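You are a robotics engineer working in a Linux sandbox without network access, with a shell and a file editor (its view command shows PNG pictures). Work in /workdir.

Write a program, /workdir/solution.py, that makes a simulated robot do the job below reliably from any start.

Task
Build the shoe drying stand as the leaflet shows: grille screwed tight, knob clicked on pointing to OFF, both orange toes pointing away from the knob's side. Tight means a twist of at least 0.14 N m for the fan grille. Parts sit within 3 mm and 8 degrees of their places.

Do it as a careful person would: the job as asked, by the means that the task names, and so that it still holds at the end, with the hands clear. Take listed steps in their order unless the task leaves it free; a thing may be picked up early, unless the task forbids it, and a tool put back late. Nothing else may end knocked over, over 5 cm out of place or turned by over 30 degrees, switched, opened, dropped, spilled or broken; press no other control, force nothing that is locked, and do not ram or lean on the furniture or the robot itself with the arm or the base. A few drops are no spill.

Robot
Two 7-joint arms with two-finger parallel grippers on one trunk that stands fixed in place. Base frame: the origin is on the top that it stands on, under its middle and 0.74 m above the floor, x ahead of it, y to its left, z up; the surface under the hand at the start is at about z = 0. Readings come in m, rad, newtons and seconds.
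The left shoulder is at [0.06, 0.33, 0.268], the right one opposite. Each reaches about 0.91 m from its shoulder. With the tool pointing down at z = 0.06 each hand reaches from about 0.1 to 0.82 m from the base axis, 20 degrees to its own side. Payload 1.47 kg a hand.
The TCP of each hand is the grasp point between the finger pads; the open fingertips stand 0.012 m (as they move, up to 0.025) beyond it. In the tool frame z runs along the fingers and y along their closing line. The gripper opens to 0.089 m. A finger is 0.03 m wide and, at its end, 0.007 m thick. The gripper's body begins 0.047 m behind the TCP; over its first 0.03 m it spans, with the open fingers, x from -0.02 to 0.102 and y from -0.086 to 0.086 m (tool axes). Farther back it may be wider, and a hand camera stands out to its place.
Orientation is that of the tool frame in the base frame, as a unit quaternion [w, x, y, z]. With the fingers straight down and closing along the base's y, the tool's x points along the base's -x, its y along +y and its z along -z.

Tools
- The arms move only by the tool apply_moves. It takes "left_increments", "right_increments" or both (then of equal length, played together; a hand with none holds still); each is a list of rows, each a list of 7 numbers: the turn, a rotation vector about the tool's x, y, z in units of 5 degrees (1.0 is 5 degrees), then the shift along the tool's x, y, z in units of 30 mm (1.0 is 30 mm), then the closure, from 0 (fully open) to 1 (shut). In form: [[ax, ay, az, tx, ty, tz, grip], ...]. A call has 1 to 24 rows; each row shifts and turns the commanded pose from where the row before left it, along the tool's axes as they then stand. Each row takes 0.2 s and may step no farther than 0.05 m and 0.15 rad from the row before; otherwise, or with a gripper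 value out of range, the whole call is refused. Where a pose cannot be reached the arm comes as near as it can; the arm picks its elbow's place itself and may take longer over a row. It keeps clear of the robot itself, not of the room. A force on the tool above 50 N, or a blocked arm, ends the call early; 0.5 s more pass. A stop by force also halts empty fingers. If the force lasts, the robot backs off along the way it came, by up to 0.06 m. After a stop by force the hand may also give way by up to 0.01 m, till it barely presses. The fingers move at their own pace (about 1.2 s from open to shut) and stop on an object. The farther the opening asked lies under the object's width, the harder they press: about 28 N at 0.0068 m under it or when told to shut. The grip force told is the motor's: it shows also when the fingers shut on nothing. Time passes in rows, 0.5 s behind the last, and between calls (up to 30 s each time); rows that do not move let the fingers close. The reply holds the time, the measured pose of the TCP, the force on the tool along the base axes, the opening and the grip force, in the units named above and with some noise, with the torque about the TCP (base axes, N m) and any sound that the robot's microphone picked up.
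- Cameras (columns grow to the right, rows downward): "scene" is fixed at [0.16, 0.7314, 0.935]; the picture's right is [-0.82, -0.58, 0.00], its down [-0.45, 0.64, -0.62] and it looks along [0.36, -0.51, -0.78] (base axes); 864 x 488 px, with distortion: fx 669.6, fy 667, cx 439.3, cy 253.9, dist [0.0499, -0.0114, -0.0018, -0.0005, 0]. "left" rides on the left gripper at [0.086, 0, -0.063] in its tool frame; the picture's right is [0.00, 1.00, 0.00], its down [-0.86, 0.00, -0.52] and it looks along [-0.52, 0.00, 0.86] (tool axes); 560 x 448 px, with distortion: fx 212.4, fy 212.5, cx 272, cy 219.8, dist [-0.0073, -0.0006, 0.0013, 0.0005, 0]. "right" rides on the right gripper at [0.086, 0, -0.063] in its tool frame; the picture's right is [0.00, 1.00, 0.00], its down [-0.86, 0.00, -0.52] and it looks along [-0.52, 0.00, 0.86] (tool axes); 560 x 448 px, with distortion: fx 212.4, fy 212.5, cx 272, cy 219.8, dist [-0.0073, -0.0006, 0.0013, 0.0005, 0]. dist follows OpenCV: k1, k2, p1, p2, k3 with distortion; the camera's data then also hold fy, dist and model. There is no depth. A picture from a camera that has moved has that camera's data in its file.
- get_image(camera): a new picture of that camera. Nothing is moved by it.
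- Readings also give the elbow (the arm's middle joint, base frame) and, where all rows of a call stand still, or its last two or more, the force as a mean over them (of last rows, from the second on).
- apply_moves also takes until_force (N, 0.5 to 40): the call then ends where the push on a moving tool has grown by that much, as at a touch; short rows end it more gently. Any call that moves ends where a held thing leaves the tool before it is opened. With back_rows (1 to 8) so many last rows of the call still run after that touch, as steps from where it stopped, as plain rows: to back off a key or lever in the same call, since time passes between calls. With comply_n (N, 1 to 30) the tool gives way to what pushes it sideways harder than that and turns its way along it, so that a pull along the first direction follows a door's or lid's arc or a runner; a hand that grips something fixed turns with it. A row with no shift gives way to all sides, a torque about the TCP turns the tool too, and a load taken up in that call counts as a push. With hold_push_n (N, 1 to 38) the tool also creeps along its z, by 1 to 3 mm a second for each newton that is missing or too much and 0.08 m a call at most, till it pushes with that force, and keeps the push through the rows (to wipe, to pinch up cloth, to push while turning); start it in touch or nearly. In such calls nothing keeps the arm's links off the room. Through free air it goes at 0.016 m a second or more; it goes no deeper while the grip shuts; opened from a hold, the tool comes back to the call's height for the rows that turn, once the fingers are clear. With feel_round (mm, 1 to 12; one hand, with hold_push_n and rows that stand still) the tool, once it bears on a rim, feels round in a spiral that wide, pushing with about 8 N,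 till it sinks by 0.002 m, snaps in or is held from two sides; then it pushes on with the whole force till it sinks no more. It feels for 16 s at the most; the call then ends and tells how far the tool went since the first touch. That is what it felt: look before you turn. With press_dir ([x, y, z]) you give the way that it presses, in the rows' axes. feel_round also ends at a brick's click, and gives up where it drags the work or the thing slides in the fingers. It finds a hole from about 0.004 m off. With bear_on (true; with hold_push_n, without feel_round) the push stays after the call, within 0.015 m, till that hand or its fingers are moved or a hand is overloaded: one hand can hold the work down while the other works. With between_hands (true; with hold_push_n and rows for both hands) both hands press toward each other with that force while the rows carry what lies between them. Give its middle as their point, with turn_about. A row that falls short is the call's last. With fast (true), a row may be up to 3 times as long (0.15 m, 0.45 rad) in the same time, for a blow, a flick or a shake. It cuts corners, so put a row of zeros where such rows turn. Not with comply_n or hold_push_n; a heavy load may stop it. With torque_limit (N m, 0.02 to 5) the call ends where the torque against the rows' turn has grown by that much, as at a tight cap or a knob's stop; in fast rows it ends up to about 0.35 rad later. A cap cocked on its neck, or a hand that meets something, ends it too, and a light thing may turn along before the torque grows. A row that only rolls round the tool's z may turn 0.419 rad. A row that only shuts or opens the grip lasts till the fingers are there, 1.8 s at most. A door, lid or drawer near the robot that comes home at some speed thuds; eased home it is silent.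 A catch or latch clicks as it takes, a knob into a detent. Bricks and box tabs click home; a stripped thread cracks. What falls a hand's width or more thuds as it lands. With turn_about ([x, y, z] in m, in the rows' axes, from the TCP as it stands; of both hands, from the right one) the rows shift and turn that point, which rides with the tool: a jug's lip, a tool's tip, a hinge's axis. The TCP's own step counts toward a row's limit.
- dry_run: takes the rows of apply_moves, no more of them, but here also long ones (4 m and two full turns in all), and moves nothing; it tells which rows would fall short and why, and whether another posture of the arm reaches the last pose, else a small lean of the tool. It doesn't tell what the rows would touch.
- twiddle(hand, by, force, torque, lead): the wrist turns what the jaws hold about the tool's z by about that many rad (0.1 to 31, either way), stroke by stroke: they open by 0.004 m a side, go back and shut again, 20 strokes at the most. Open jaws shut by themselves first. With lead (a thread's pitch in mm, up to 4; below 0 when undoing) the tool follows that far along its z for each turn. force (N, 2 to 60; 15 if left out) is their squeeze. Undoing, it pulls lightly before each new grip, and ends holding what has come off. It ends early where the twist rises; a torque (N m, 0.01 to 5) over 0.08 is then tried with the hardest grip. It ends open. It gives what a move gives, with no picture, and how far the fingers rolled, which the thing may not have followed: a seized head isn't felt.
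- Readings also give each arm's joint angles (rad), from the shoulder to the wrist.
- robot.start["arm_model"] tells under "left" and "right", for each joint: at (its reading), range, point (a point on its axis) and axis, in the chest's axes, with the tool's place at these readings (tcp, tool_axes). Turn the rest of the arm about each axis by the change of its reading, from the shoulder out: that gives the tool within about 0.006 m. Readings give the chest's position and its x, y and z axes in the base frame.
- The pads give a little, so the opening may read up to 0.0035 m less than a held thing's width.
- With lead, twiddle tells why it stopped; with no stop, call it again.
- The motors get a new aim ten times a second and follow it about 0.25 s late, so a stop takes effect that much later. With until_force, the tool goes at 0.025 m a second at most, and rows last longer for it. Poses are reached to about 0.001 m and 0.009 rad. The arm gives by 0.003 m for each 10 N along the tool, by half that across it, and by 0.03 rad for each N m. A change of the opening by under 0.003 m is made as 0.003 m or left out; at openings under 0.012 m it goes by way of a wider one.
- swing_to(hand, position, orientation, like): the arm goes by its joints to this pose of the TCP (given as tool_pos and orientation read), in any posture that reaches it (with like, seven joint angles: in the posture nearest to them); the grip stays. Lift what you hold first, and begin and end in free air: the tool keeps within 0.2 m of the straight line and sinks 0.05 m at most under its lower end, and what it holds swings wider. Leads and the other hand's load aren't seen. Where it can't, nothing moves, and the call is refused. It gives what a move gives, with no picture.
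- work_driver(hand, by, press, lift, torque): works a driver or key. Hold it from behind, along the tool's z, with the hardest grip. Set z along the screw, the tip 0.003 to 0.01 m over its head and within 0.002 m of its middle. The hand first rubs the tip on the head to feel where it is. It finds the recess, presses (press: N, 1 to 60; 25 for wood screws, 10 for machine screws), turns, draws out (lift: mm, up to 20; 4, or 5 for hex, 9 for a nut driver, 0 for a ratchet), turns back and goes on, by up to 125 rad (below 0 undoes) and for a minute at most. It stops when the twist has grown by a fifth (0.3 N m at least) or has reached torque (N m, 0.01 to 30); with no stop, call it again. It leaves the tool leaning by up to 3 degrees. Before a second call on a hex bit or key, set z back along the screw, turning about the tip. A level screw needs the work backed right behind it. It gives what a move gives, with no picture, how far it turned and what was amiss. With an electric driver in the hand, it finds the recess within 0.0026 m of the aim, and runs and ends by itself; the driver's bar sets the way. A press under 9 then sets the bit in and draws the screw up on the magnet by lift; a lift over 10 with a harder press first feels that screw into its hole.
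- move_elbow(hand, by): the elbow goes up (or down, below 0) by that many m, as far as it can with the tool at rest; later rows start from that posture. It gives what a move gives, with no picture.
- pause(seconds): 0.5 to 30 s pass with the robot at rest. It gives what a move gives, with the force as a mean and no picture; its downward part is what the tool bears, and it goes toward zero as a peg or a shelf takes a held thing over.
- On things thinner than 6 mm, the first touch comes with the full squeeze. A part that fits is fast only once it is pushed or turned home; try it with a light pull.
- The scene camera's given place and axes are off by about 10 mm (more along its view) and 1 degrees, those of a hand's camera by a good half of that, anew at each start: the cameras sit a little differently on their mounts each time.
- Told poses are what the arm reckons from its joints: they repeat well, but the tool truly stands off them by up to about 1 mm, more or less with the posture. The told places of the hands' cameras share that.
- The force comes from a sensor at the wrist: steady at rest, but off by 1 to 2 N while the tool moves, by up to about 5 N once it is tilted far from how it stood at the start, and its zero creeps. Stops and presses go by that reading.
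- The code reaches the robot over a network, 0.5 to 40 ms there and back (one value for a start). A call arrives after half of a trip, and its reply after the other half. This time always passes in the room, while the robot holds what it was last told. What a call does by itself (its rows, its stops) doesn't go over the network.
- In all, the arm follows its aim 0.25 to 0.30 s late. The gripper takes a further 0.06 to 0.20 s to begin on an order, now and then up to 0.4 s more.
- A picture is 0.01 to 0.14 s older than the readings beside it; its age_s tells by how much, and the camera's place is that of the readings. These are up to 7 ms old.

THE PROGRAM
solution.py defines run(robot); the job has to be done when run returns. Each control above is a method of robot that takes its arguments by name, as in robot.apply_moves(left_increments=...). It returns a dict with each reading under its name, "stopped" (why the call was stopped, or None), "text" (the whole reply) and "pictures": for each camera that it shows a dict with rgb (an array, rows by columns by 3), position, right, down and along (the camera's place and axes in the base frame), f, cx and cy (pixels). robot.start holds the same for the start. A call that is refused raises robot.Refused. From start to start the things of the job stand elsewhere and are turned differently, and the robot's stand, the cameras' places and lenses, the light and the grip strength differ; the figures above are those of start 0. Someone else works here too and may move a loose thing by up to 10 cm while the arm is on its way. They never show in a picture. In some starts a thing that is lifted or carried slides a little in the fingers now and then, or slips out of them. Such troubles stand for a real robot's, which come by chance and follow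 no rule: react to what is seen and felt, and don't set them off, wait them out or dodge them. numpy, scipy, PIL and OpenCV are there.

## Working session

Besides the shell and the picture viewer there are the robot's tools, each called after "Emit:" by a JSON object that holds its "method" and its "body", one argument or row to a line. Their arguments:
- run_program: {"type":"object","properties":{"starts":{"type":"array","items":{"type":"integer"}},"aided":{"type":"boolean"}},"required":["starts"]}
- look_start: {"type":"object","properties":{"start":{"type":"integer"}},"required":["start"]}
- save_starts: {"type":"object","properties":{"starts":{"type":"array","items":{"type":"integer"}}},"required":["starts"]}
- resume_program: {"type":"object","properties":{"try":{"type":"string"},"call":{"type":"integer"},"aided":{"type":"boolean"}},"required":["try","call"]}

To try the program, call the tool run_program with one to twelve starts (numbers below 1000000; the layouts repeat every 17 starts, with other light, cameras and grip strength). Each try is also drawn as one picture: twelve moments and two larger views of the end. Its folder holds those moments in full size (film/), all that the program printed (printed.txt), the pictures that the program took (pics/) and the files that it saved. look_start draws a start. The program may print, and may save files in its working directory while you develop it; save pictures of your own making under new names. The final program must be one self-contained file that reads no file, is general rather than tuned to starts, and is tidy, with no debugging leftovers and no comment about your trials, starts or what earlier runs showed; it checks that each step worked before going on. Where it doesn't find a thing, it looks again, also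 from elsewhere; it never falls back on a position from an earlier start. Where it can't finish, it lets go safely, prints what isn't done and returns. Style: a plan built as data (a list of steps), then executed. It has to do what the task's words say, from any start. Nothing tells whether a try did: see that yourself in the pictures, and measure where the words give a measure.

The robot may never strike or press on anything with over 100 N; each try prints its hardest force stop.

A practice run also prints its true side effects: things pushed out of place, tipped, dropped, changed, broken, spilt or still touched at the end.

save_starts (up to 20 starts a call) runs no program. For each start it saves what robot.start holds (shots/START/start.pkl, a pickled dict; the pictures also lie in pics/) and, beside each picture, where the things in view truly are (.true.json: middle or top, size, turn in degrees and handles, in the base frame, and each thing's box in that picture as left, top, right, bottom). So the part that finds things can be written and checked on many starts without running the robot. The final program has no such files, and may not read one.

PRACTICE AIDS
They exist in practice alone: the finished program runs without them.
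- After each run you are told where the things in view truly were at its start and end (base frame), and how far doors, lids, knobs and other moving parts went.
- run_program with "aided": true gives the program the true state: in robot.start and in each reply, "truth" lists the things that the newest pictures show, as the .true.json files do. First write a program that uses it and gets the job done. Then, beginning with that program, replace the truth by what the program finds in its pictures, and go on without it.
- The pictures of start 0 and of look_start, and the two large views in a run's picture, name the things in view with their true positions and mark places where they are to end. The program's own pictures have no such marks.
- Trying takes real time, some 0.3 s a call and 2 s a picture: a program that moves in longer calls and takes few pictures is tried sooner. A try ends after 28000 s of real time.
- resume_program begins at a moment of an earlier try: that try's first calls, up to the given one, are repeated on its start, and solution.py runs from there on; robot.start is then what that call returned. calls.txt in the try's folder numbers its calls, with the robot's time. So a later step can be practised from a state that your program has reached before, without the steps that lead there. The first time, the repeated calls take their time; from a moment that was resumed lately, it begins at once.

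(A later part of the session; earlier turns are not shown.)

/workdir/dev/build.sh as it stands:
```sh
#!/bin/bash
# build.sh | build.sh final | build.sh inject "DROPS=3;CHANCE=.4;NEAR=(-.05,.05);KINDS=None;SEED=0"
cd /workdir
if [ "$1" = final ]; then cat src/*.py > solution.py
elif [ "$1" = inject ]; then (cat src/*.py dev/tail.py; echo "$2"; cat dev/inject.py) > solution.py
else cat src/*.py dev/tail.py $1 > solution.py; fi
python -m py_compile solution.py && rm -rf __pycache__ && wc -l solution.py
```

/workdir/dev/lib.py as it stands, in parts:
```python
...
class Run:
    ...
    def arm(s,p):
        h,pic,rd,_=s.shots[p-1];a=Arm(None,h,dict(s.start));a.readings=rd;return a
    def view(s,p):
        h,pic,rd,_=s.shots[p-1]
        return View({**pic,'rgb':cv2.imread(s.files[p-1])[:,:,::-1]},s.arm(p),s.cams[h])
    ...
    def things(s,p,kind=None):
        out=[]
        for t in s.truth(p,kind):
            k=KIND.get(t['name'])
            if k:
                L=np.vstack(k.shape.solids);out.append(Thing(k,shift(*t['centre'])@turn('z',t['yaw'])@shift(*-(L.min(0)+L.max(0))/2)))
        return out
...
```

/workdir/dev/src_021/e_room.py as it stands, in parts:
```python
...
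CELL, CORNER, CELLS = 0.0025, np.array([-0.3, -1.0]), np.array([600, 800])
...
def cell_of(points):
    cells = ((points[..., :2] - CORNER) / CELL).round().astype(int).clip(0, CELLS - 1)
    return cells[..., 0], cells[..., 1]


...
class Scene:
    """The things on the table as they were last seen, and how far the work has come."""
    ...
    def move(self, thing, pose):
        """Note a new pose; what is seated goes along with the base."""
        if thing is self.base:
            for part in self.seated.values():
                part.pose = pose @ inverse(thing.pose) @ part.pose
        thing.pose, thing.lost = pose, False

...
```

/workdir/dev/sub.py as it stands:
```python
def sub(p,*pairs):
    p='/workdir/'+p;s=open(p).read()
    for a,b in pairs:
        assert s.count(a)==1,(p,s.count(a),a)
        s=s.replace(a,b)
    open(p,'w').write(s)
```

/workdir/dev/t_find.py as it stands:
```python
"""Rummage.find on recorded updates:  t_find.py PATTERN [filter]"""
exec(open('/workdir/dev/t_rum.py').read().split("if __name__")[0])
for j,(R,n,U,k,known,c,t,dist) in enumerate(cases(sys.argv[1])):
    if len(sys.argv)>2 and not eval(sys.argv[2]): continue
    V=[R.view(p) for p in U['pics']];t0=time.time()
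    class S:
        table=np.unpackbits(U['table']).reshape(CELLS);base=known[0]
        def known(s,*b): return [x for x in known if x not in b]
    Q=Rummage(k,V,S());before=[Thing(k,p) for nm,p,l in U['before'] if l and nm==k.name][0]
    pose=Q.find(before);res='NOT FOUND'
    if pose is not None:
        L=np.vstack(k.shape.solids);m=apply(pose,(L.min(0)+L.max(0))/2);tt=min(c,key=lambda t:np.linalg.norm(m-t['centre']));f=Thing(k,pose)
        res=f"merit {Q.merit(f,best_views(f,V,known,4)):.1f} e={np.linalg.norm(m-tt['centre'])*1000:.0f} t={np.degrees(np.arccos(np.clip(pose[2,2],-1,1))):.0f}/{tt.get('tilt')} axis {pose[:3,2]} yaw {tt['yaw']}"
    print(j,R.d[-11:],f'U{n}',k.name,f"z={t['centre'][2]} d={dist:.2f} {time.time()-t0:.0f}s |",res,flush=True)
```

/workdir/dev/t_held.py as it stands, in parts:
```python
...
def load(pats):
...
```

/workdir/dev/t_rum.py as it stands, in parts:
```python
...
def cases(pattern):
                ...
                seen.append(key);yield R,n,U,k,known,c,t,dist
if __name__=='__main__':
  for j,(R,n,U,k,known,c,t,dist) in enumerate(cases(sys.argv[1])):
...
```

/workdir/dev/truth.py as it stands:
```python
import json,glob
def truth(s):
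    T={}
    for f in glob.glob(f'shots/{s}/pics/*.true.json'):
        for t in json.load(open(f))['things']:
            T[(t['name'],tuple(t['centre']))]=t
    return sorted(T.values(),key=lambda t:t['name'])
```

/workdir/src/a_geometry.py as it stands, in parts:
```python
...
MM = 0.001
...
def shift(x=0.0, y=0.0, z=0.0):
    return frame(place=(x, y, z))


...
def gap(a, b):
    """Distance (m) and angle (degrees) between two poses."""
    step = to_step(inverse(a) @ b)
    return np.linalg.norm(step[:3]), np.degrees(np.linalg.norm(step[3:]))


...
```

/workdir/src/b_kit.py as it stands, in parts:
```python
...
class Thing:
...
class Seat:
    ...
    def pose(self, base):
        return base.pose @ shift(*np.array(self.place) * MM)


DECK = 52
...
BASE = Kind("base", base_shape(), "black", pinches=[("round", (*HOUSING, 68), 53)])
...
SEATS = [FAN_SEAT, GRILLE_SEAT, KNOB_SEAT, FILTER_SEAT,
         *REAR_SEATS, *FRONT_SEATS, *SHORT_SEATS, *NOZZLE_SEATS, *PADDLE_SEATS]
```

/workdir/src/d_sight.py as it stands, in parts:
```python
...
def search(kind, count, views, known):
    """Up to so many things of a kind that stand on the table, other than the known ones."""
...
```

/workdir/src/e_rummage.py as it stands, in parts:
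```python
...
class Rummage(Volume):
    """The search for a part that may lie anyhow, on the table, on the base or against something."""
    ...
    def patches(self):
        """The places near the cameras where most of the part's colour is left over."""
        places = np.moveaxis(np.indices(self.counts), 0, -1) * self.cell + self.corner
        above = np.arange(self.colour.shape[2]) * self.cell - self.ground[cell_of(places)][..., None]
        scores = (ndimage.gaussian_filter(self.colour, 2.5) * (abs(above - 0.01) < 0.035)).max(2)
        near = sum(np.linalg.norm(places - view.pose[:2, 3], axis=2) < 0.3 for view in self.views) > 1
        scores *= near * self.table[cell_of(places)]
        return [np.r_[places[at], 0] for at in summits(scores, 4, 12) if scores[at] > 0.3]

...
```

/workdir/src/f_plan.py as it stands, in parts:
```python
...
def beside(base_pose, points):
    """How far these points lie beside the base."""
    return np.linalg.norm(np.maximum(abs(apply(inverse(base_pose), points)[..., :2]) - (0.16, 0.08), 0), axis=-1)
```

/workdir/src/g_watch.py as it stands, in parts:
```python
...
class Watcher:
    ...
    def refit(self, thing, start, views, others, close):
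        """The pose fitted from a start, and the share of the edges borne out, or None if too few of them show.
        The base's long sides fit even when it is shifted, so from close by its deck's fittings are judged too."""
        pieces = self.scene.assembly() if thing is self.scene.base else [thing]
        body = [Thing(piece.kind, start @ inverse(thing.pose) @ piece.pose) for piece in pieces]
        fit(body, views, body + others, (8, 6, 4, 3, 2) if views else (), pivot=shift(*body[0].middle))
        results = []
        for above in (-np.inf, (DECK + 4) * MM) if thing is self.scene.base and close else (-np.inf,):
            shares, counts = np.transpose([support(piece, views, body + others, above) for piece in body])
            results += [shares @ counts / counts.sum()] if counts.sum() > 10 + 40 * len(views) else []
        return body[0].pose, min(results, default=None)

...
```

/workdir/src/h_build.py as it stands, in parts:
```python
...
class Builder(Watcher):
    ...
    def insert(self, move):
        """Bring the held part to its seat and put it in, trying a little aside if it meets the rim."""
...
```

View /tmp/a.png

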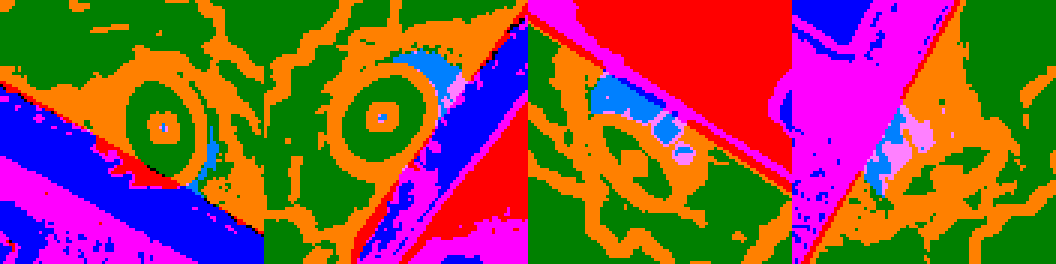

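```bash
cd /workdir && cat > dev/t6.py <<'EOF'
exec(open('/workdir/dev/t_rum.py').read().split("if __name__")[0])
for j,(R,n,U,k,known,c,t,dist) in enumerate(cases("02*")):
    if k.colour not in('pale','grey','white') or dist>.15: continue
    V=[R.view(p) for p in U['pics']]
    class S:
        table=np.unpackbits(U['table']).reshape(CELLS);base=known[0]
        def known(s,*b): return [x for x in known if x not in b]
    self=Q=Rummage(k,V,S())
    places = np.moveaxis(np.indices(self.counts), 0, -1) * self.cell + self.corner
    above = np.arange(self.colour.shape[2]) * self.cell - self.ground[cell_of(places)][..., None]
    scores = (ndimage.gaussian_filter(self.colour, 2.5) * (abs(above - 0.01) < 0.035)).max(2)
    d=np.linalg.norm(places-t['centre'][:2],axis=2);mid=np.mean([v.pose[:2,3] for v in V],0)
    print(j,k.name,t.get('tilt'),f'd={dist:.2f} true {scores[d<.025].max():.2f}',[(round(float(scores[tuple(((p[:2]-Q.corner)/Q.cell).round().astype(int))]),2),round(float(np.linalg.norm(p[:2]-mid)),2),'T' if np.linalg.norm(p[:2]-t['centre'][:2])<.04 else '') for p in Q.patches()])
EOF
python dev/t6.py
```

```text
0 fan wheel 0 d=0.04 true 0.91 [(0.91, 0.04, 'T'), (0.87, 0.31, ''), (0.85, 0.27, ''), (0.85, 0.08, '')]
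1 fan wheel 36 d=0.06 true 0.88 [(0.88, 0.06, 'T'), (0.87, 0.07, ''), (0.85, 0.31, ''), (0.83, 0.34, '')]
2 fan wheel 36 d=0.02 true 0.89 [(0.89, 0.01, 'T'), (0.81, 0.11, ''), (0.79, 0.21, ''), (0.77, 0.34, '')]
4 grille 42 d=0.01 true 0.64 [(0.85, 0.07, ''), (0.82, 0.3, ''), (0.74, 0.35, ''), (0.74, 0.31, '')]
5 grille 180 d=0.00 true 0.96 [(0.96, 0.01, 'T'), (0.79, 0.13, ''), (0.77, 0.35, ''), (0.69, 0.33, '')]
6 grille 0 d=0.00 true 0.95 [(0.95, 0.01, 'T'), (0.78, 0.16, ''), (0.68, 0.31, ''), (0.65, 0.17, '')]
7 grille 90 d=0.05 true 0.89 [(0.89, 0.05, 'T'), (0.86, 0.33, ''), (0.76, 0.14, ''), (0.75, 0.14, '')]
9 fan wheel 0 d=0.13 true 0.90 [(0.9, 0.12, 'T'), (0.77, 0.29, ''), (0.7, 0.08, ''), (0.67, 0.26, '')]
10 grille 180 d=0.13 true 0.94 [(0.94, 0.12, 'T'), (0.84, 0.06, ''), (0.82, 0.33, ''), (0.75, 0.2, '')]
11 long duct 90 d=0.11 true 0.96 [(0.96, 0.11, 'T'), (0.88, 0.16, ''), (0.82, 0.28, ''), (0.77, 0.07, '')]
12 long duct 0 d=0.06 true 0.83 [(0.91, 0.21, ''), (0.86, 0.26, ''), (0.85, 0.07, ''), (0.83, 0.06, 'T')]
15 long duct 90 d=0.00 true 0.96 [(0.96, 0.02, 'T'), (0.95, 0.18, ''), (0.94, 0.03, 'T'), (0.84, 0.18, '')]
16 long duct 90 d=0.06 true 0.96 [(0.96, 0.07, 'T'), (0.95, 0.24, ''), (0.92, 0.2, ''), (0.91, 0.05, 'T')]
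18 grille 180 d=0.08 true 0.96 [(0.96, 0.07, 'T'), (0.92, 0.26, ''), (0.92, 0.28, ''), (0.9, 0.31, '')]
19 grille 90 d=0.00 true 0.95 [(0.95, 0.0, 'T'), (0.72, 0.19, ''), (0.69, 0.14, ''), (0.61, 0.35, '')]
22 fan wheel 47 d=0.07 true 0.88 [(0.91, 0.34, ''), (0.88, 0.07, 'T'), (0.87, 0.35, ''), (0.82, 0.3, '')]
23 fan wheel 0 d=0.00 true 0.95 [(0.95, 0.0, 'T'), (0.92, 0.31, ''), (0.89, 0.16, ''), (0.86, 0.18, '')]
25 fan wheel 90 d=0.13 true 0.89 [(0.93, 0.22, ''), (0.91, 0.23, ''), (0.89, 0.14, 'T'), (0.85, 0.22, '')]
26 fan wheel 90 d=0.01 true 0.94 [(0.94, 0.26, ''), (0.94, 0.03, 'T'), (0.91, 0.11, ''), (0.91, 0.27, '')]
34 grille 180 d=0.15 true 0.95 [(0.95, 0.14, 'T'), (0.86, 0.07, ''), (0.85, 0.25, ''), (0.73, 0.25, '')]
35 grille 90 d=0.00 true 0.96 [(0.96, 0.01, 'T'), (0.83, 0.19, ''), (0.77, 0.35, ''), (0.72, 0.33, '')]
36 grille 0 d=0.00 true 0.96 [(0.96, 0.03, 'T'), (0.82, 0.24, ''), (0.75, 0.32, ''), (0.74, 0.25, '')]
39 long duct 90 d=0.00 true 0.94 [(0.94, 0.03, 'T'), (0.91, 0.02, 'T'), (0.9, 0.34, ''), (0.89, 0.29, '')]
40 long duct 90 d=0.04 true 0.94 [(0.94, 0.05, 'T'), (0.94, 0.05, 'T'), (0.9, 0.29, ''), (0.87, 0.3, '')]
41 fan wheel 0 d=0.03 true 0.93 [(0.93, 0.03, 'T'), (0.89, 0.34, ''), (0.82, 0.33, ''), (0.8, 0.1, '')]
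49 grille 180 d=0.08 true 0.94 [(0.94, 0.08, 'T'), (0.91, 0.32, ''), (0.87, 0.32, ''), (0.85, 0.34, '')]
50 grille 90 d=0.00 true 0.93 [(0.93, 0.01, 'T'), (0.89, 0.28, ''), (0.83, 0.26, ''), (0.83, 0.31, '')]
51 grille 90 d=0.00 true 0.92 [(0.92, 0.02, 'T'), (0.85, 0.29, ''), (0.82, 0.34, ''), (0.79, 0.34, '')]
52 grille 0 d=0.00 true 0.90 [(0.9, 0.01, 'T'), (0.9, 0.28, ''), (0.84, 0.26, ''), (0.83, 0.31, '')]
53 grille 180 d=0.01 true 0.90 [(0.91, 0.04, 'T'), (0.9, 0.3, ''), (0.88, 0.32, ''), (0.85, 0.29, '')]
54 grille 90 d=0.00 true 0.87 [(0.87, 0.01, 'T'), (0.81, 0.34, ''), (0.77, 0.19, ''), (0.76, 0.34, '')]
55 grille 0 d=0.00 true 0.90 [(0.9, 0.01, 'T'), (0.83, 0.25, ''), (0.81, 0.35, ''), (0.81, 0.32, '')]
59 fan wheel 127 d=0.07 true 0.94 [(0.94, 0.06, 'T'), (0.92, 0.33, ''), (0.9, 0.28, ''), (0.89, 0.33, '')]
60 fan wheel 90 d=0.06 true 0.91 [(0.91, 0.05, 'T'), (0.88, 0.34, ''), (0.86, 0.35, ''), (0.81, 0.22, '')]
61 fan wheel 0 d=0.05 true 0.94 [(0.94, 0.05, 'T'), (0.85, 0.35, ''), (0.81, 0.25, ''), (0.7, 0.23, '')]
62 fan wheel 127 d=0.02 true 0.64 [(0.91, 0.34, ''), (0.86, 0.35, ''), (0.78, 0.31, ''), (0.74, 0.29, '')]
64 grille 180 d=0.00 true 0.95 [(0.95, 0.01, 'T'), (0.91, 0.32, ''), (0.9, 0.05, ''), (0.87, 0.33, '')]
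65 grille 180 d=0.01 true 0.96 [(0.96, 0.02, 'T'), (0.88, 0.31, ''), (0.86, 0.29, ''), (0.84, 0.34, '')]
66 grille 180 d=0.01 true 0.95 [(0.95, 0.02, 'T'), (0.86, 0.3, ''), (0.86, 0.28, ''), (0.86, 0.33, '')]
67 grille 90 d=0.00 true 0.91 [(0.91, 0.01, 'T'), (0.88, 0.27, ''), (0.83, 0.31, ''), (0.83, 0.23, '')]
68 grille 0 d=0.00 true 0.96 [(0.96, 0.01, 'T'), (0.85, 0.27, ''), (0.82, 0.3, ''), (0.81, 0.34, '')]
69 grille 180 d=0.11 true 0.95 [(0.95, 0.1, 'T'), (0.86, 0.08, ''), (0.66, 0.26, ''), (0.64, 0.31, '')]
70 grille 90 d=0.00 true 0.94 [(0.94, 0.0, 'T'), (0.74, 0.35, ''), (0.71, 0.2, ''), (0.58, 0.11, '')]
71 grille 0 d=0.00 true 0.94 [(0.94, 0.01, 'T'), (0.73, 0.35, ''), (0.7, 0.2, ''), (0.57, 0.11, '')]
78 fan wheel 0 d=0.03 true 0.90 [(0.9, 0.02, 'T'), (0.86, 0.28, ''), (0.8, 0.1, ''), (0.72, 0.35, '')]
87 grille 0 d=0.00 true 0.84 [(0.91, 0.26, ''), (0.86, 0.04, 'T'), (0.84, 0.25, ''), (0.83, 0.03, 'T')]
91 long duct 90 d=0.11 true 0.96 [(0.96, 0.13, 'T'), (0.94, 0.09, 'T'), (0.87, 0.35, ''), (0.87, 0.23, '')]
92 long duct 90 d=0.00 true 0.96 [(0.96, 0.01, 'T'), (0.94, 0.04, 'T'), (0.93, 0.28, ''), (0.86, 0.29, '')]
93 long duct 0 d=0.00 true 0.91 [(0.91, 0.01, 'T'), (0.86, 0.35, ''), (0.81, 0.34, ''), (0.8, 0.35, '')]
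```

```bash
cd /workdir && python - <<'EOF'
import sys;sys.path.insert(0,'dev')
from sub import sub
sub('src/e_rummage.py',("""        near = sum(np.linalg.norm(places - view.pose[:2, 3], axis=2) < 0.3 for view in self.views) > 1
        scores *= near * self.table[cell_of(places)]
""","""        eyes = np.array([view.pose[:2, 3] for view in self.views])
        near = (np.linalg.norm(places[:, :, None] - eyes, axis=3) < 0.3).sum(2) > 1
        remoteness = ((places - eyes.mean(0)) ** 2).sum(2) / (25 * eyes.var(0).sum() + 0.02)
        scores *= near * self.table[cell_of(places)] / (1 + remoteness)
"""))
EOF
(python dev/t_find.py "02*" "j in (1,2,4,12,22,25,26,62,63,87)" > /tmp/r0.txt 2>&1 & python dev/t.py > /tmp/r1.txt 2>&1; wait); cat /tmp/r0.txt /tmp/r1.txt; grep -h "refit base.* n1 " runs/021*/trace.txt | awk '{print $5}' | sort | tr '\n' ' '
```

```text
1 020_start12 U0 fan wheel z=0.026 d=0.06 19s | merit 3.3 e=2 t=32/36 axis [-0.25 -0.46  0.85] yaw -10.0
2 020_start12 U2 fan wheel z=0.026 d=0.02 20s | NOT FOUND
4 020_start12 U8 grille z=0.08 d=0.01 25s | merit 11.3 e=1 t=138/42 axis [-0.42 -0.51 -0.75] yaw 102.0
12 020_start13 U4 long duct z=0.1 d=0.06 14s | merit 9.0 e=1 t=0/0 axis [0. 0. 1.] yaw 76.0
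22 /022_start3 U0 fan wheel z=0.027 d=0.07 15s | merit 4.4 e=1 t=46/47 axis [0.   0.71 0.7 ] yaw -112.0
25 /022_start3 U3 fan wheel z=0.021 d=0.13 16s | merit 2.4 e=2 t=90/90 axis [0.52 0.85 0.  ] yaw -33.0
26 /022_start3 U6 fan wheel z=0.021 d=0.01 18s | NOT FOUND
62 /023_start3 U4 fan wheel z=0.016 d=0.02 5s | merit 5.7 e=0 t=127/127 axis [-0.38 -0.7  -0.6 ] yaw -92.0
63 /023_start3 U5 fan wheel z=0.016 d=0.24 16s | NOT FOUND
87 /023_start7 U3 grille z=0.011 d=0.00 7s | merit 14.9 e=1 t=0/0 axis [0. 0. 1.] yaw 132.0
021_start12 48 [0, 1, 1, 1, 0, 1, 1]
021_start15 42 [0, 1, 1, 1, 0, 1, 1]
false alarms 0 45 missed 2 270 0.191925048828125
```

```bash
cd /workdir && cat > dev/t7.py <<'EOF'
import sys;sys.path.insert(0,'dev')
from lib import *
import re
class W(Watcher):
    def __init__(s,R):
        s.scene=Scene([]);s.vouched=set();s.hold=None
_s=support;log=[]
def support(th,views,bl,above=-np.inf):
    r=_s(th,views,bl,above);log.append((above>0,*r));return r
out=[]
for run in sys.argv[1:]:
    R=Run(run);tr=open(R.d+'/trace.txt').read().split('\n')
    ps=[(int(re.search(r' p(\d+)',tr[i+1]).group(1)),1) for i,l in enumerate(tr) if 'INSERT' in l and 'regauge' in tr[i+1]][:12]+[(int(re.search(r' p(\d+)',l).group(1))-1,0) for l in tr if l.startswith('    held')][:16]
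    for p,ins in ps:
        v=R.view(p);T=R.things(p);b=[t for t in T if t.kind is BASE]
        if not b or beside(b[0].pose,R.arm(p).pose[:3,3])>.12: continue
        b=b[0]
        for d in [(0,0),(.06,0),(-.06,0),(.035,0),(-.09,0),(0,.06)]:
            w=W(R);sc=w.scene;sc.move(sc.base,b.pose@shift(*d));sc.parts=[]
            for t in T:
                if t.kind is not BASE:
                    seat=[s for s in SEATS if s.kind is t.kind and np.linalg.norm((s.pose(b)-t.pose)[:3,3])<.008]
                    if seat: t=Thing(t.kind,seat[0].pose(sc.base));sc.seated[seat[0]]=t;sc.fastened.add(seat[0])
                    sc.parts.append(t)
            log.clear();pose,share=w.refit(sc.base,sc.base.pose,[v],sc.known(sc.base,*sc.seated.values()),True);L=np.array(log)
            f=lambda k:(L[L[:,0]==k,1]@L[L[:,0]==k,2]/(L[L[:,0]==k,2].sum()+1e-9),L[L[:,0]==k,2].sum())
            out.append((any(d),ins,*f(0),*f(1),gap(pose,sc.base.pose)[0]))
pickle.dump(out,open('/tmp/base_%s.pkl'%sys.argv[1],'wb'))
EOF
(python dev/t7.py 023_start1 023_start3 023_start2 021_start5 021_start9 021_start11 & python dev/t7.py 023_start4 023_start6 023_start7 021_start12 021_start13 021_start14; wait); python - <<'EOF'
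import pickle,glob,numpy as np
np.set_printoptions(suppress=True,precision=2,linewidth=170)
A=np.vstack([pickle.load(open(f,'rb')) for f in glob.glob('/tmp/base_*.pkl')]).astype(float)
for ins in(1,0):
  for mv in(0,1):
    B=A[(A[:,0]==mv)&(A[:,1]==ins)&(A[:,6]<.012)];print('ins',ins,'moved',mv,len(B),'all',np.percentile(B[B[:,3]>50,2],[0,2,10,50,90,98,100]),'top',np.percentile(B[B[:,5]>50,4],[0,2,10,50,90,98,100]))
B=A[(A[:,0]==0)&(A[:,5]>50)];print(B[np.argsort(B[:,4])[:8]])
B=A[(A[:,0]==1)&(A[:,6]<.012)&(A[:,2]>.27)&(A[:,1]==1)];print(len(B));print(B[np.argsort(-B[:,4])[:10]])
EOF
```

```text
Traceback (most recent call last):
  File "/workdir/dev/t7.py", line 27, in <module>
    out.append((any(d),ins,*f(0),*f(1),gap(pose,sc.base.pose)[0]))
                            ~^^^
  File "/workdir/dev/t7.py", line 26, in <lambda>
    f=lambda k:(L[L[:,0]==k,1]@L[L[:,0]==k,2]/(L[L[:,0]==k,2].sum()+1e-9),L[L[:,0]==k,2].sum())
                  ~^^^^^
IndexError: too many indices for array: array is 1-dimensional, but 2 were indexed
Traceback (most recent call last):
  File "/workdir/dev/t7.py", line 27, in <module>
    out.append((any(d),ins,*f(0),*f(1),gap(pose,sc.base.pose)[0]))
                            ~^^^
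  File "/workdir/dev/t7.py", line 26, in <lambda>
    f=lambda k:(L[L[:,0]==k,1]@L[L[:,0]==k,2]/(L[L[:,0]==k,2].sum()+1e-9),L[L[:,0]==k,2].sum())
                  ~^^^^^
IndexError: too many indices for array: array is 1-dimensional, but 2 were indexed
Traceback (most recent call last):
  File "<stdin>", line 3, in <module>
ValueError: need at least one array to concatenate
```

```bash
cd /workdir && sed -i 's/^from lib import \*/exec(open("dev\/lib.py").read())/' dev/t7.py && (python dev/t7.py 023_start1 023_start3 023_start2 021_start5 021_start9 021_start11 & python dev/t7.py 023_start4 023_start6 023_start7 021_start12 021_start13 021_start14; wait); cat > dev/t8.py <<'EOF'
import pickle,glob,numpy as np
np.set_printoptions(suppress=True,precision=2,linewidth=170)
A=np.vstack([pickle.load(open(f,'rb')) for f in glob.glob('/tmp/base_*.pkl')]).astype(float)
for ins in(1,0):
  for mv in(0,1):
    B=A[(A[:,0]==mv)&(A[:,1]==ins)&(A[:,6]<.012)];print('ins',ins,'moved',mv,len(B),'all',np.percentile(B[B[:,3]>50,2],[0,2,10,50,90,98,100]),'top',np.percentile(B[B[:,5]>50,4],[0,2,10,50,90,98,100]))
B=A[(A[:,0]==0)&(A[:,5]>50)];print(B[np.argsort(B[:,4])[:8]])
B=A[(A[:,0]==1)&(A[:,6]<.012)&(A[:,2]>.27)&(A[:,1]==1)];print(len(B));print(B[np.argsort(-B[:,4])[:10]])
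EOF
python dev/t8.py
```

```text
ins 1 moved 0 132 all [0.39 0.49 0.56 0.69 0.79 0.81 0.82] top [0.21 0.43 0.55 0.69 0.75 0.78 0.78]
ins 1 moved 1 660 all [0.02 0.04 0.06 0.14 0.25 0.34 0.46] top [0.   0.01 0.02 0.05 0.09 0.13 0.31]
ins 0 moved 0 77 all [0.33 0.38 0.48 0.66 0.78 0.84 0.95] top [0.21 0.22 0.35 0.65 0.73 0.82 0.89]
ins 0 moved 1 385 all [0.   0.02 0.07 0.2  0.43 0.54 0.59] top [0.   0.   0.01 0.04 0.09 0.13 0.18]
[[   0.      0.      0.33  455.      0.21  328.      0.  ]
 [   0.      1.      0.39  429.      0.21  191.      0.  ]
 [   0.      0.      0.45  329.      0.22  176.      0.  ]
 [   0.      0.      0.41 1133.      0.33  876.      0.  ]
 [   0.      0.      0.36 1199.      0.34  892.      0.  ]
 [   0.      0.      0.42 1260.      0.34 1005.      0.  ]
 [   0.      0.      0.47 1269.      0.35  927.      0.  ]
 [   0.      1.      0.53  254.      0.38  112.      0.  ]]
48
[[  1.     1.     0.46 227.     0.22  28.     0.  ]
 [  1.     1.     0.46 278.     0.21  46.     0.  ]
 [  1.     1.     0.28 266.     0.14  76.     0.  ]
 [  1.     1.     0.38 347.     0.13 149.     0.  ]
 [  1.     1.     0.34 302.     0.11 120.     0.  ]
 [  1.     1.     0.27 249.     0.1  101.     0.  ]
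 [  1.     1.     0.36 566.     0.09 357.     0.  ]
 [  1.     1.     0.28 571.     0.09 375.     0.  ]
 [  1.     1.     0.28 483.     0.09 239.     0.  ]
 [  1.     1.     0.28 247.     0.09  43.     0.  ]]
```

```bash
cd /workdir && python - <<'EOF'
import sys;sys.path.insert(0,'dev')
from sub import sub
sub('src/g_watch.py',("""        for above in (-np.inf, (DECK + 4) * MM) if thing is self.scene.base and close else (-np.inf,):
            shares, counts = np.transpose([support(piece, views, body + others, above) for piece in body])
            results += [shares @ counts / counts.sum()] if counts.sum() > 10 + 40 * len(views) else []
""","""        for above, allowance in [(-np.inf, 0), ((DECK + 4) * MM, 0.1)][:2 if thing is self.scene.base and close else 1]:
            shares, counts = np.transpose([support(piece, views, body + others, above) for piece in body])
            if counts.sum() > 10 + 40 * len(views):
                results.append(shares @ counts / counts.sum() + allowance)
"""))
EOF
dev/build.sh inject "DROPS=3;CHANCE=.22;NEAR=(-.05,.15);KINDS=None;SEED=2"
```

```text
2275 solution.py
```

Emit:
{"method": "run_program", "body": {
  "starts": [0,3,5,8,9,10],
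  "aided": true
}}

```text
start 0: the program ran to its end; ended at 737 s after 431 calls; force stops 0; side effects: none; picture: runs/024_start0/film.png
truly, at the start (base frame, m): drying stand base middle [0.504, 0.044, 0.039], turned -97.0 degrees; long air duct middle [0.301, 0.311, 0.048], turned 38.0 degrees; long air duct middle [0.218, -0.067, 0.048], turned 143.0 degrees; long air duct middle [0.503, 0.373, 0.048], turned -61.0 degrees; long air duct middle [0.246, -0.208, 0.048], turned 141.0 degrees; short air duct middle [0.447, 0.265, 0.036], turned 178.0 degrees; shoe nozzle middle [0.363, 0.02, 0.029], turned 158.0 degrees; glove paddle middle [0.584, 0.39, 0.04], turned -71.0 degrees; short air duct middle [0.448, -0.169, 0.036], turned -86.0 degrees; shoe nozzle middle [0.466, -0.321, 0.029], turned 21.0 degrees; glove paddle middle [0.334, -0.183, 0.04], turned -9.0 degrees; fan wheel middle [0.412, 0.41, 0.017], turned 48.0 degrees; odor filter middle [0.347, -0.09, 0.023], turned 68.0 degrees; fan grille middle [0.166, 0.112, 0.011], turned 49.0 degrees; timer knob middle [0.312, 0.119, 0.009], turned 160.0 degrees
truly, at the end (base frame, m): drying stand base middle [0.504, 0.045, 0.039], turned -97.0 degrees; long air duct middle [0.557, 0.101, 0.1], turned -7.0 degrees; long air duct middle [0.448, -0.08, 0.1], turned 83.0 degrees; long air duct middle [0.48, 0.178, 0.1], turned -97.0 degrees; long air duct middle [0.541, -0.023, 0.1], turned 83.0 degrees; short air duct middle [0.541, -0.023, 0.168], turned 83.0 degrees; shoe nozzle middle [0.571, 0.099, 0.216], turned -97.0 degrees; glove paddle middle [0.48, 0.179, 0.172], turned -97.0 degrees; short air duct middle [0.557, 0.101, 0.168], turned -7.0 degrees; shoe nozzle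 middle [0.555, -0.025, 0.216], turned -97.0 degrees; glove paddle middle [0.447, -0.08, 0.172], turned 83.0 degrees; fan wheel middle [0.472, 0.049, 0.069], turned 1.0 degrees; odor filter middle [0.476, 0.12, 0.075], turned 83.0 degrees; fan grille middle [0.472, 0.048, 0.082], turned 95.0 degrees; timer knob middle [0.451, -0.019, 0.061], turned -98.0 degrees
Trouble at 'put the nozzles on the short ducts, toes away from the knob's side': the nozzle is not where it was
The stand is built.
CHECK worst 1.7 mm 1 deg
elbow 0.37 t=737 cpu 92s calls 430 pics 84

start 3: the program ran to its end; ended at 2832 s after 972 calls; force stops 4, the hardest at 50 N; side effects: none; picture: runs/024_start3/film.png
truly, at the start (base frame, m): drying stand base middle [0.49, 0.05, 0.039], turned -90.0 degrees; long air duct middle [0.66, -0.021, 0.048], turned -147.0 degrees; long air duct middle [0.471, -0.164, 0.048], turned -87.0 degrees; long air duct middle [0.351, 0.2, 0.048], turned 124.0 degrees; long air duct middle [0.346, -0.033, 0.048], turned 80.0 degrees; short air duct middle [0.305, 0.325, 0.036], turned -13.0 degrees; shoe nozzle middle [0.222, 0.135, 0.029], turned -157.0 degrees; glove paddle middle [0.551, 0.44, 0.04], turned -171.0 degrees; short air duct middle [0.467, -0.25, 0.036], turned 173.0 degrees; shoe nozzle middle [0.72, -0.14, 0.029], turned -26.0 degrees; glove paddle middle [0.617, -0.131, 0.04], turned -151.0 degrees; fan wheel middle [0.326, 0.397, 0.017], turned -64.0 degrees; odor filter middle [0.256, -0.195, 0.023], turned 58.0 degrees; fan grille middle [0.445, 0.356, 0.011], turned 115.0 degrees; timer knob middle [0.324, -0.307, 0.009], turned 16.0 degrees
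truly, at the end (base frame, m): drying stand base middle [0.49, 0.05, 0.039], turned -90.0 degrees; long air duct middle [0.66, -0.021, 0.048], turned -147.0 degrees; long air duct middle [0.471, -0.164, 0.048], turned -87.0 degrees; long air duct middle [0.351, 0.2, 0.048], turned 124.0 degrees; long air duct middle [0.346, -0.033, 0.048], turned 80.0 degrees; short air duct middle [0.305, 0.325, 0.036], turned -13.0 degrees; shoe nozzle middle [0.222, 0.135, 0.029], turned -157.0 degrees; glove paddle middle [0.551, 0.44, 0.04], turned -171.0 degrees; short air duct middle [0.467, -0.25, 0.036], turned 173.0 degrees; shoe nozzle middle [0.72, -0.14, 0.029], turned -26.0 degrees; glove paddle middle [0.617, -0.131, 0.04], turned -151.0 degrees; odor filter middle [0.256, -0.195, 0.023], turned 58.0 degrees; fan grille middle [0.458, 0.05, 0.082], turned 53.0 degrees; timer knob middle [0.379, -0.005, 0.009], turned -66.0 degrees
drop knob: Trouble at 'set the knob on its shaft': injected
Trouble at 'set the knob on its shaft': the left arm stopped in row 9 (left hand): the held thing left the tool
Trouble at 'set the knob on its shaft': the knob can't be brought to its seat
Trouble at 'set the knob on its shaft': the knob can't be brought to its seat
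Trouble at 'set the knob on its shaft': the knob can't be brought to its seat
Trouble at 'set the knob on its shaft': the knob can't be brought to its seat
Trouble at 'set the knob on its shaft': the knob can't be brought to its seat
drop knob: Trouble at 'set the knob on its shaft': injected
Not done: set the knob on its shaft; point the knob to OFF; click the knob on; see that the knob still points to OFF; put the filter in its slot; put the long ducts on the base; put the short ducts on the rear long ducts; put the nozzles on the short ducts, toes away from the knob's side; put the paddles on the front long ducts; check the stand; take the hands away
CHECK worst 377.4 mm 81 deg; fan wheel unseen; knob [-15. -66. -52.] yaw 24 tilt 0; filter [ 317. -198.  -52.] yaw -32 tilt 0; rear long duct [133.  124.  -52.4] yaw 33 tilt 0; rear long duct [  9.  124.  -52.4] yaw 33 tilt 0; front long duct [-20.  -99.  -52.4] yaw 34 tilt 0; front long duct [ 84.   21.  -52.4] yaw 3 tilt 0; short duct [-213.  -231.  -131.9] yaw -13 tilt 0; short duct [ 238.   -69.  -131.9] yaw -7 tilt 0; nozzle [ 252.   169.8 -187.1] yaw 64 tilt 0; nozzle [ 128.   169.8 -187.1] yaw 64 tilt 0; paddle [-260.  101. -132.] yaw -81 tilt 0; paddle [  51.  167. -132.] yaw -61 tilt 0
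elbow 0.43 t=2832 cpu 2026s calls 971 pics 225

start 5: the program ran to its end; ended at 1166 s after 649 calls; force stops 0; side effects: none; picture: runs/024_start5/film.png
truly, at the start (base frame, m): drying stand base middle [0.587, 0.062, 0.039], turned -89.0 degrees; long air duct middle [0.727, 0.343, 0.048], turned 166.0 degrees; long air duct middle [0.726, -0.099, 0.048], turned -117.0 degrees; long air duct middle [0.733, 0.075, 0.048], turned -47.0 degrees; long air duct middle [0.451, -0.126, 0.048], turned -4.0 degrees; short air duct middle [0.408, 0.435, 0.036], turned 138.0 degrees; shoe nozzle middle [0.439, -0.028, 0.029], turned 53.0 degrees; glove paddle middle [0.536, 0.289, 0.04], turned -155.0 degrees; short air duct middle [0.766, -0.376, 0.036], turned 62.0 degrees; shoe nozzle middle [0.757, -0.209, 0.029], turned -60.0 degrees; glove paddle middle [0.505, -0.273, 0.04], turned -45.0 degrees; fan wheel middle [0.402, 0.253, 0.017], turned 22.0 degrees; odor filter middle [0.303, -0.022, 0.023], turned -45.0 degrees; fan grille middle [0.43, -0.192, 0.011], turned 88.0 degrees; timer knob middle [0.416, 0.141, 0.009], turned -173.0 degrees
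truly, at the end (base frame, m): drying stand base middle [0.574, 0.035, 0.039], turned -86.0 degrees; long air duct middle [0.616, 0.1, 0.1], turned 93.0 degrees; long air duct middle [0.623, -0.024, 0.1], turned -177.0 degrees; long air duct middle [0.526, 0.162, 0.1], turned -176.0 degrees; long air duct middle [0.542, -0.097, 0.1], turned 4.0 degrees; short air duct middle [0.615, 0.1, 0.168], turned 93.0 degrees; shoe nozzle middle [0.629, 0.101, 0.216], turned -87.0 degrees; glove paddle middle [0.525, 0.162, 0.172], turned 94.0 degrees; short air duct middle [0.623, -0.024, 0.168], turned 93.0 degrees; shoe nozzle middle [0.637, -0.023, 0.216], turned -87.0 degrees; glove paddle middle [0.541, -0.097, 0.172], turned 94.0 degrees; fan wheel middle [0.542, 0.033, 0.069], turned 27.0 degrees; odor filter middle [0.534, 0.105, 0.075], turned 94.0 degrees; fan grille middle [0.542, 0.033, 0.082], turned 144.0 degrees; timer knob middle [0.533, -0.038, 0.061], turned -87.0 degrees
drop filter: Trouble at 'put the filter in its slot': injected
drop front long duct: Trouble at 'put the long ducts on the base': injected
drop front long duct: Trouble at 'put the long ducts on the base': injected
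The stand is built.
CHECK worst 2.2 mm 1 deg; paddle [-0.6 -2.1 -0. ] yaw 0 tilt 0
elbow 0.22 t=1166 cpu 158s calls 648 pics 131

start 8: the program ran to its end; ended at 1193 s after 666 calls; force stops 0; side effects: none; picture: runs/024_start8/film.png
truly, at the start (base frame, m): drying stand base middle [0.647, 0.006, 0.039], turned -91.0 degrees; long air duct middle [0.422, 0.136, 0.048], turned -129.0 degrees; long air duct middle [0.719, -0.23, 0.048], turned -179.0 degrees; long air duct middle [0.828, -0.001, 0.048], turned 100.0 degrees; long air duct middle [0.659, -0.283, 0.048], turned 93.0 degrees; short air duct middle [0.703, 0.365, 0.036], turned -42.0 degrees; shoe nozzle middle [0.571, 0.237, 0.029], turned -37.0 degrees; glove paddle middle [0.762, 0.211, 0.04], turned 86.0 degrees; short air duct middle [0.524, -0.296, 0.036], turned 175.0 degrees; shoe nozzle middle [0.776, -0.366, 0.029], turned -132.0 degrees; glove paddle middle [0.497, -0.055, 0.04], turned -75.0 degrees; fan wheel middle [0.352, 0.121, 0.017], turned -24.0 degrees; odor filter middle [0.446, -0.139, 0.023], turned -131.0 degrees; fan grille middle [0.474, 0.05, 0.011], turned 61.0 degrees; timer knob middle [0.613, -0.223, 0.009], turned 142.0 degrees
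truly, at the end (base frame, m): drying stand base middle [0.589, 0.008, 0.039], turned -89.0 degrees; long air duct middle [0.634, 0.07, 0.1], turned -179.0 degrees; long air duct middle [0.635, -0.054, 0.1], turned -180.0 degrees; long air duct middle [0.548, 0.137, 0.1], turned -179.0 degrees; long air duct middle [0.55, -0.123, 0.1], turned 90.0 degrees; short air duct middle [0.634, 0.071, 0.168], turned 1.0 degrees; shoe nozzle middle [0.648, 0.071, 0.216], turned -89.0 degrees; glove paddle middle [0.549, -0.122, 0.172], turned 90.0 degrees; short air duct middle [0.635, -0.054, 0.168], turned -180.0 degrees; shoe nozzle middle [0.65, -0.054, 0.216], turned -90.0 degrees; glove paddle middle [0.547, 0.137, 0.172], turned -89.0 degrees; fan wheel middle [0.557, 0.008, 0.069], turned -132.0 degrees; odor filter middle [0.552, 0.079, 0.075], turned -89.0 degrees; fan grille middle [0.557, 0.007, 0.082], turned 28.0 degrees; timer knob middle [0.545, -0.063, 0.061], turned -92.0 degrees
drop fan wheel: Trouble at 'put the fan wheel on its pin': injected
drop front long duct: Trouble at 'put the long ducts on the base': injected
drop short duct: Trouble at 'put the short ducts on the rear long ducts': injected
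The stand is built.
CHECK worst 2.4 mm 3 deg; paddle [-0.7 -2.3 -0. ] yaw -1 tilt 0
elbow 0.34 t=1193 cpu 153s calls 665 pics 132

start 9: the program ran to its end; ended at 898 s after 531 calls; force stops 0; side effects: none; picture: runs/024_start9/film.png
truly, at the start (base frame, m): drying stand base middle [0.541, -0.04, 0.039], turned -88.0 degrees; long air duct middle [0.386, -0.067, 0.048], turned 64.0 degrees; long air duct middle [0.681, -0.157, 0.048], turned 25.0 degrees; long air duct middle [0.524, 0.359, 0.048], turned -80.0 degrees; long air duct middle [0.516, -0.452, 0.048], turned 28.0 degrees; short air duct middle [0.348, 0.142, 0.036], turned -9.0 degrees; shoe nozzle middle [0.649, 0.181, 0.029], turned -84.0 degrees; glove paddle middle [0.544, 0.199, 0.04], turned -125.0 degrees; short air duct middle [0.465, -0.3, 0.036], turned 12.0 degrees; shoe nozzle middle [0.694, -0.316, 0.029], turned -69.0 degrees; glove paddle middle [0.433, -0.437, 0.04], turned -31.0 degrees; fan wheel middle [0.4, 0.067, 0.017], turned 13.0 degrees; odor filter middle [0.429, -0.221, 0.023], turned 6.0 degrees; fan grille middle [0.709, -0.024, 0.011], turned 65.0 degrees; timer knob middle [0.346, -0.147, 0.009], turned -126.0 degrees
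truly, at the end (base frame, m): drying stand base middle [0.541, -0.04, 0.039], turned -88.0 degrees; long air duct middle [0.505, -0.171, 0.1], turned 2.0 degrees; long air duct middle [0.496, 0.088, 0.1], turned 2.0 degrees; long air duct middle [0.585, 0.024, 0.1], turned -178.0 degrees; long air duct middle [0.589, -0.101, 0.1], turned 2.0 degrees; short air duct middle [0.585, 0.024, 0.168], turned 92.0 degrees; shoe nozzle middle [0.599, 0.025, 0.216], turned -88.0 degrees; glove paddle middle [0.505, -0.171, 0.172], turned 92.0 degrees; short air duct middle [0.588, -0.1, 0.168], turned 2.0 degrees; shoe nozzle middle [0.602, -0.1, 0.216], turned -88.0 degrees; glove paddle middle [0.496, 0.088, 0.172], turned 92.0 degrees; fan wheel middle [0.509, -0.041, 0.069], turned -25.0 degrees; odor filter middle [0.503, 0.031, 0.075], turned -88.0 degrees; fan grille middle [0.509, -0.041, 0.082], turned 64.0 degrees; timer knob middle [0.498, -0.111, 0.061], turned -88.0 degrees
drop knob: Trouble at 'set the knob on its shaft': injected
drop front long duct: Trouble at 'put the long ducts on the base': injected
The stand is built.
CHECK worst 1.3 mm 0 deg
elbow 0.39 t=898 cpu 103s calls 530 pics 103

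start 10: the program ran to its end; ended at 1281 s after 647 calls; force stops 0; side effects: none; picture: runs/024_start10/film.png
truly, at the start (base frame, m): drying stand base middle [0.636, 0.043, 0.039], turned -94.0 degrees; long air duct middle [0.552, 0.365, 0.048], turned 17.0 degrees; long air duct middle [0.661, -0.391, 0.048], turned -151.0 degrees; long air duct middle [0.511, 0.451, 0.048], turned 17.0 degrees; long air duct middle [0.481, -0.048, 0.048], turned -156.0 degrees; short air duct middle [0.436, 0.312, 0.036], turned -69.0 degrees; shoe nozzle middle [0.707, 0.392, 0.029], turned 123.0 degrees; glove paddle middle [0.574, 0.25, 0.04], turned -158.0 degrees; short air duct middle [0.546, -0.195, 0.036], turned 100.0 degrees; shoe nozzle middle [0.465, -0.307, 0.029], turned 127.0 degrees; glove paddle middle [0.413, -0.174, 0.04], turned 30.0 degrees; fan wheel middle [0.388, 0.122, 0.017], turned -151.0 degrees; odor filter middle [0.78, -0.082, 0.023], turned 110.0 degrees; fan grille middle [0.399, -0.021, 0.011], turned 142.0 degrees; timer knob middle [0.695, -0.266, 0.009], turned 35.0 degrees
truly, at the end (base frame, m): drying stand base middle [0.586, 0.033, 0.039], turned -93.0 degrees; long air duct middle [0.635, 0.093, 0.1], turned -3.0 degrees; long air duct middle [0.628, -0.031, 0.1], turned 177.0 degrees; long air duct middle [0.552, 0.166, 0.1], turned -3.0 degrees; long air duct middle [0.539, -0.094, 0.1], turned 177.0 degrees; short air duct middle [0.634, 0.093, 0.168], turned -93.0 degrees; shoe nozzle middle [0.648, 0.092, 0.216], turned -93.0 degrees; glove paddle middle [0.552, 0.165, 0.172], turned 87.0 degrees; short air duct middle [0.628, -0.031, 0.168], turned 177.0 degrees; shoe nozzle middle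 [0.642, -0.032, 0.216], turned -93.0 degrees; glove paddle middle [0.539, -0.094, 0.172], turned 87.0 degrees; fan wheel middle [0.554, 0.035, 0.069], turned -158.0 degrees; odor filter middle [0.554, 0.108, 0.075], turned 87.0 degrees; fan grille middle [0.554, 0.035, 0.082], turned 147.0 degrees; timer knob middle [0.537, -0.034, 0.061], turned -93.0 degrees
drop knob: Trouble at 'set the knob on its shaft': injected
The stand is built.
CHECK worst 1.4 mm 0 deg
elbow 0.30 t=1281 cpu 350s calls 646 pics 131
```

```bash
cd /workdir && sed -n '/### DROP/,$p' runs/024_start3/trace.txt | grep -v "refit\|SWING\|     ->" | cut -c1-165 | head -70
```

```text
### DROP knob at [ 0.094 -0.045  0.148]
!!! TROUBLE #115 p27 injected
LOOK AT [ 0.44 -0.04  0.15]
   U0 found knob in base [ 0.08  -0.032  0.068] tilt 140 sup 0.85 err=[0.2 0.1 1.3] yaw=-111.0 tilt=139
NUDGE #125 knob right [ 0.5  37.07  0.12 -0.    0.   -0.  ] [-0.074 -0.031]
    #132 r {'until_force': 4} z=0.1068 F=[0.0, 0.1, 0.6] M=[-0.02, 0.02, 0.0] w=0.0 force
LOOK AT [ 0.38 -0.06  0.07]
   U1 found knob in base [ 0.096 -0.054  0.066] tilt 90 sup 0.76 err=[-0.9 -0.1  0. ] yaw=170.7 tilt=86
TAKE #145 t=311.7 knob left [  0.53 -43.9    0.09 -28.75  -8.56 -73.42] cost 3.7
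    held p37 w=0.0276 err=[-0.4  0.1  0. ] yaw=169.5 tilt=86 grip [-10.8   0.   23.5]
  SETDOWN [  0.38 -65.22   0.04   2.73 -29.88   5.22]
    #158 l {} z=0.1573 F=[-0.2, 0.3, -1.0] M=[-0.09, -0.04, -0.01] w=0.0 heard: thud the held thing left the tool
!!! TROUBLE #158 p37 the left arm stopped in row 9 (left hand): the held thing left the tool
LOOK AT [ 0.22 -0.01  0.16]
   U2 found knob in base [-0.064 -0.182  0.009] tilt 180 sup 0.82 err=[-0.3  0.4  0. ] yaw=51.9 tilt=180
NUDGE #170 knob left [  0.33 -41.05   0.05  -0.     0.   -60.  ] [-0.031 -0.074]
    #179 l {'until_force': 4} z=0.0427 F=[0.4, -0.5, 0.2] M=[0.1, 0.08, 0.0] w=0.0 force
    #181 l {'until_force': 15} z=0.0427 F=[-0.2, -0.2, 0.7] M=[0.02, 0.05, -0.01] w=0.0 the force on the tool passed its limit at 50 N (the readings are from after t
LOOK AT [0.29 0.07 0.01]
   U3 found knob in base [-0.022 -0.196  0.009] tilt 180 sup 0.76 err=[-0.   0.2  0. ] yaw=53.2 tilt=180
NUDGE #192 knob left [  0.35 -47.91   0.05  -0.     0.   -60.  ] [-0.057 -0.057]
    #200 l {'until_force': 4} z=0.0425 F=[-1.8, 0.6, 4.6] M=[0.03, 0.03, -0.01] w=0.0 force
LOOK AT [0.24 0.02 0.01]
   U4 found knob in base [ 0.032 -0.248  0.009] tilt 180 sup 0.76 err=[-0.5  0.3  0. ] yaw=45.9 tilt=180
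NUDGE #213 knob left [  0.36 -59.79   0.05  -0.     0.   -30.  ] [-0.037 -0.015]
    #220 l {'until_force': 4} z=0.0427 F=[-1.3, 0.7, 3.9] M=[0.09, 0.02, -0.01] w=0.0 force
LOOK AT [0.21 0.   0.01]
   U5 found knob in base [ 0.046 -0.282  0.009] tilt 180 sup 0.71 err=[-0.3  0.8  0. ] yaw=50.7 tilt=180
NUDGE #233 knob right [ 0.36 66.1   0.05 -0.    0.   -0.  ] [ 0.015 -0.037]
    #242 r {'until_force': 4} z=0.0422 F=[-0.3, 0.1, 0.8] M=[-0.06, 0.0, -0.02] w=0.0 force
LOOK AT [ 0.22 -0.03  0.01]
   U6 found knob in base [ 0.079 -0.266  0.009] tilt 180 sup 0.82 err=[0.2 0.4 0. ] yaw=44.8 tilt=180
NUDGE #255 knob right [ 0.34 61.54  0.05 -0.    0.   -0.  ] [-0.028  0.028]
    #262 r {'until_force': 4} z=0.0424 F=[0.3, 0.2, 0.6] M=[-0.08, 0.05, 0.0] w=0.0 force
    #264 r {'until_force': 15} z=0.0425 F=[0.3, 0.4, 5.1] M=[-0.1, 0.05, 0.0] w=0.0 force
LOOK AT [ 0.2  -0.01  0.01]
   U7 found knob in base [ 0.056 -0.283  0.009] tilt 180 sup 0.79 err=[0.2 0.6 0. ] yaw=44.2 tilt=180
NUDGE #275 knob right [ 0.36 65.73  0.05 -0.    0.   -0.  ] [0.037 0.015]
    #282 r {'until_force': 4} z=0.0424 F=[0.4, 0.5, 0.7] M=[-0.13, 0.03, -0.01] w=0.0 force
LOOK AT [0.24 0.01 0.01]
   U8 found knob in base [ 0.039 -0.25   0.009] tilt 180 sup 0.77 err=[-0.4  0.2  0. ] yaw=47.4 tilt=180
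NUDGE #297 knob right [ 0.39 62.21  0.05 -0.    0.   -0.  ] [-0.037 -0.015]
    #306 r {'until_force': 4} z=0.0423 F=[0.5, 0.5, 0.4] M=[-0.1, 0.07, -0.01] w=0.0 force
    #308 r {'until_force': 15} z=0.0423 F=[0.0, 0.3, 1.1] M=[-0.11, 0.08, -0.02] w=0.0 the force on the tool passed its limit at 50 N (the readings are from after th
LOOK AT [0.22 0.   0.01]
   U9 found knob in base [ 0.04  -0.262  0.009] tilt 180 sup 0.75 err=[0.1 0.8 0. ] yaw=166.9 tilt=180
!!! TROUBLE #321 p76 the knob can't be brought to its seat
NUDGE #321 knob right [ 0.38 63.79  0.05 -0.    0.   -0.  ] [-0.037 -0.015]
    #330 r {'until_force': 4} z=0.0424 F=[0.2, 0.4, 0.4] M=[-0.07, 0.04, -0.01] w=0.0 force
LOOK AT [ 0.19 -0.01  0.01]
!!! TROUBLE #341 p80 no free way for the right arm
   U10 found knob in base [ 0.055 -0.295  0.009] tilt 180 sup 0.79 err=[0.2 0.5 0. ] yaw=172.0 tilt=180
NUDGE #342 knob right [ 0.35 67.56  0.05 -0.    0.   -0.  ] [0.04 0.  ]
    #349 r {'until_force': 4} z=0.0422 F=[0.6, 0.2, 1.0] M=[-0.08, 0.03, -0.02] w=0.0 force
    #351 r {'until_force': 15} z=0.0423 F=[-1.7, -0.1, 6.9] M=[-0.1, 0.06, -0.02] w=0.0 force
LOOK AT [ 0.2  -0.01  0.01]
   U11 found knob in base [ 0.05  -0.286  0.009] tilt 180 sup 0.82 err=[0.4 0.  0. ] yaw=166.8 tilt=180
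NUDGE #362 knob left [  0.36 -66.51   0.05  -0.     0.    -0.  ] [0.04 0.  ]
    #372 l {'until_force': 4} z=0.0425 F=[0.0, 0.0, -0.6] M=[0.01, -0.01, 0.0] w=0.0 force
LOOK AT [0.24 0.   0.01]
   U12 found knob in base [ 0.051 -0.249  0.009] tilt 180 sup 0.77 err=[0.5 0.3 0. ] yaw=167.5 tilt=180
NUDGE #385 knob right [ 0.38 61.25  0.05 -0.    0.   -0.  ] [-0.04  0.  ]
    #395 r {'until_force': 4} z=0.0425 F=[0.3, 0.4, 0.5] M=[-0.09, 0.03, -0.01] w=0.0 force
LOOK AT [ 0.2  -0.    0.01]
   U13 found knob in base [ 0.05  -0.287  0.009] tilt 180 sup 0.79 err=[-0.2 -0.4  0. ] yaw=164.4 tilt=180
NUDGE #409 knob left [  0.36 -66.56   0.05  -0.     0.    -0.  ] [0.04 0.  ]
    #419 l {'until_force': 4} z=0.0426 F=[-0.2, 0.1, -1.6] M=[-0.02, -0.04, 0.01] w=0.0 force
LOOK AT [0.24 0.   0.01]
   U14 found knob in base [ 0.051 -0.25   0.009] tilt 180 sup 0.77 err=[-0.4  0.1  0. ] yaw=168.2 tilt=180
NUDGE #432 knob right [ 0.37 61.35  0.05 -0.    0.   -0.  ] [-0.04  0.  ]
```

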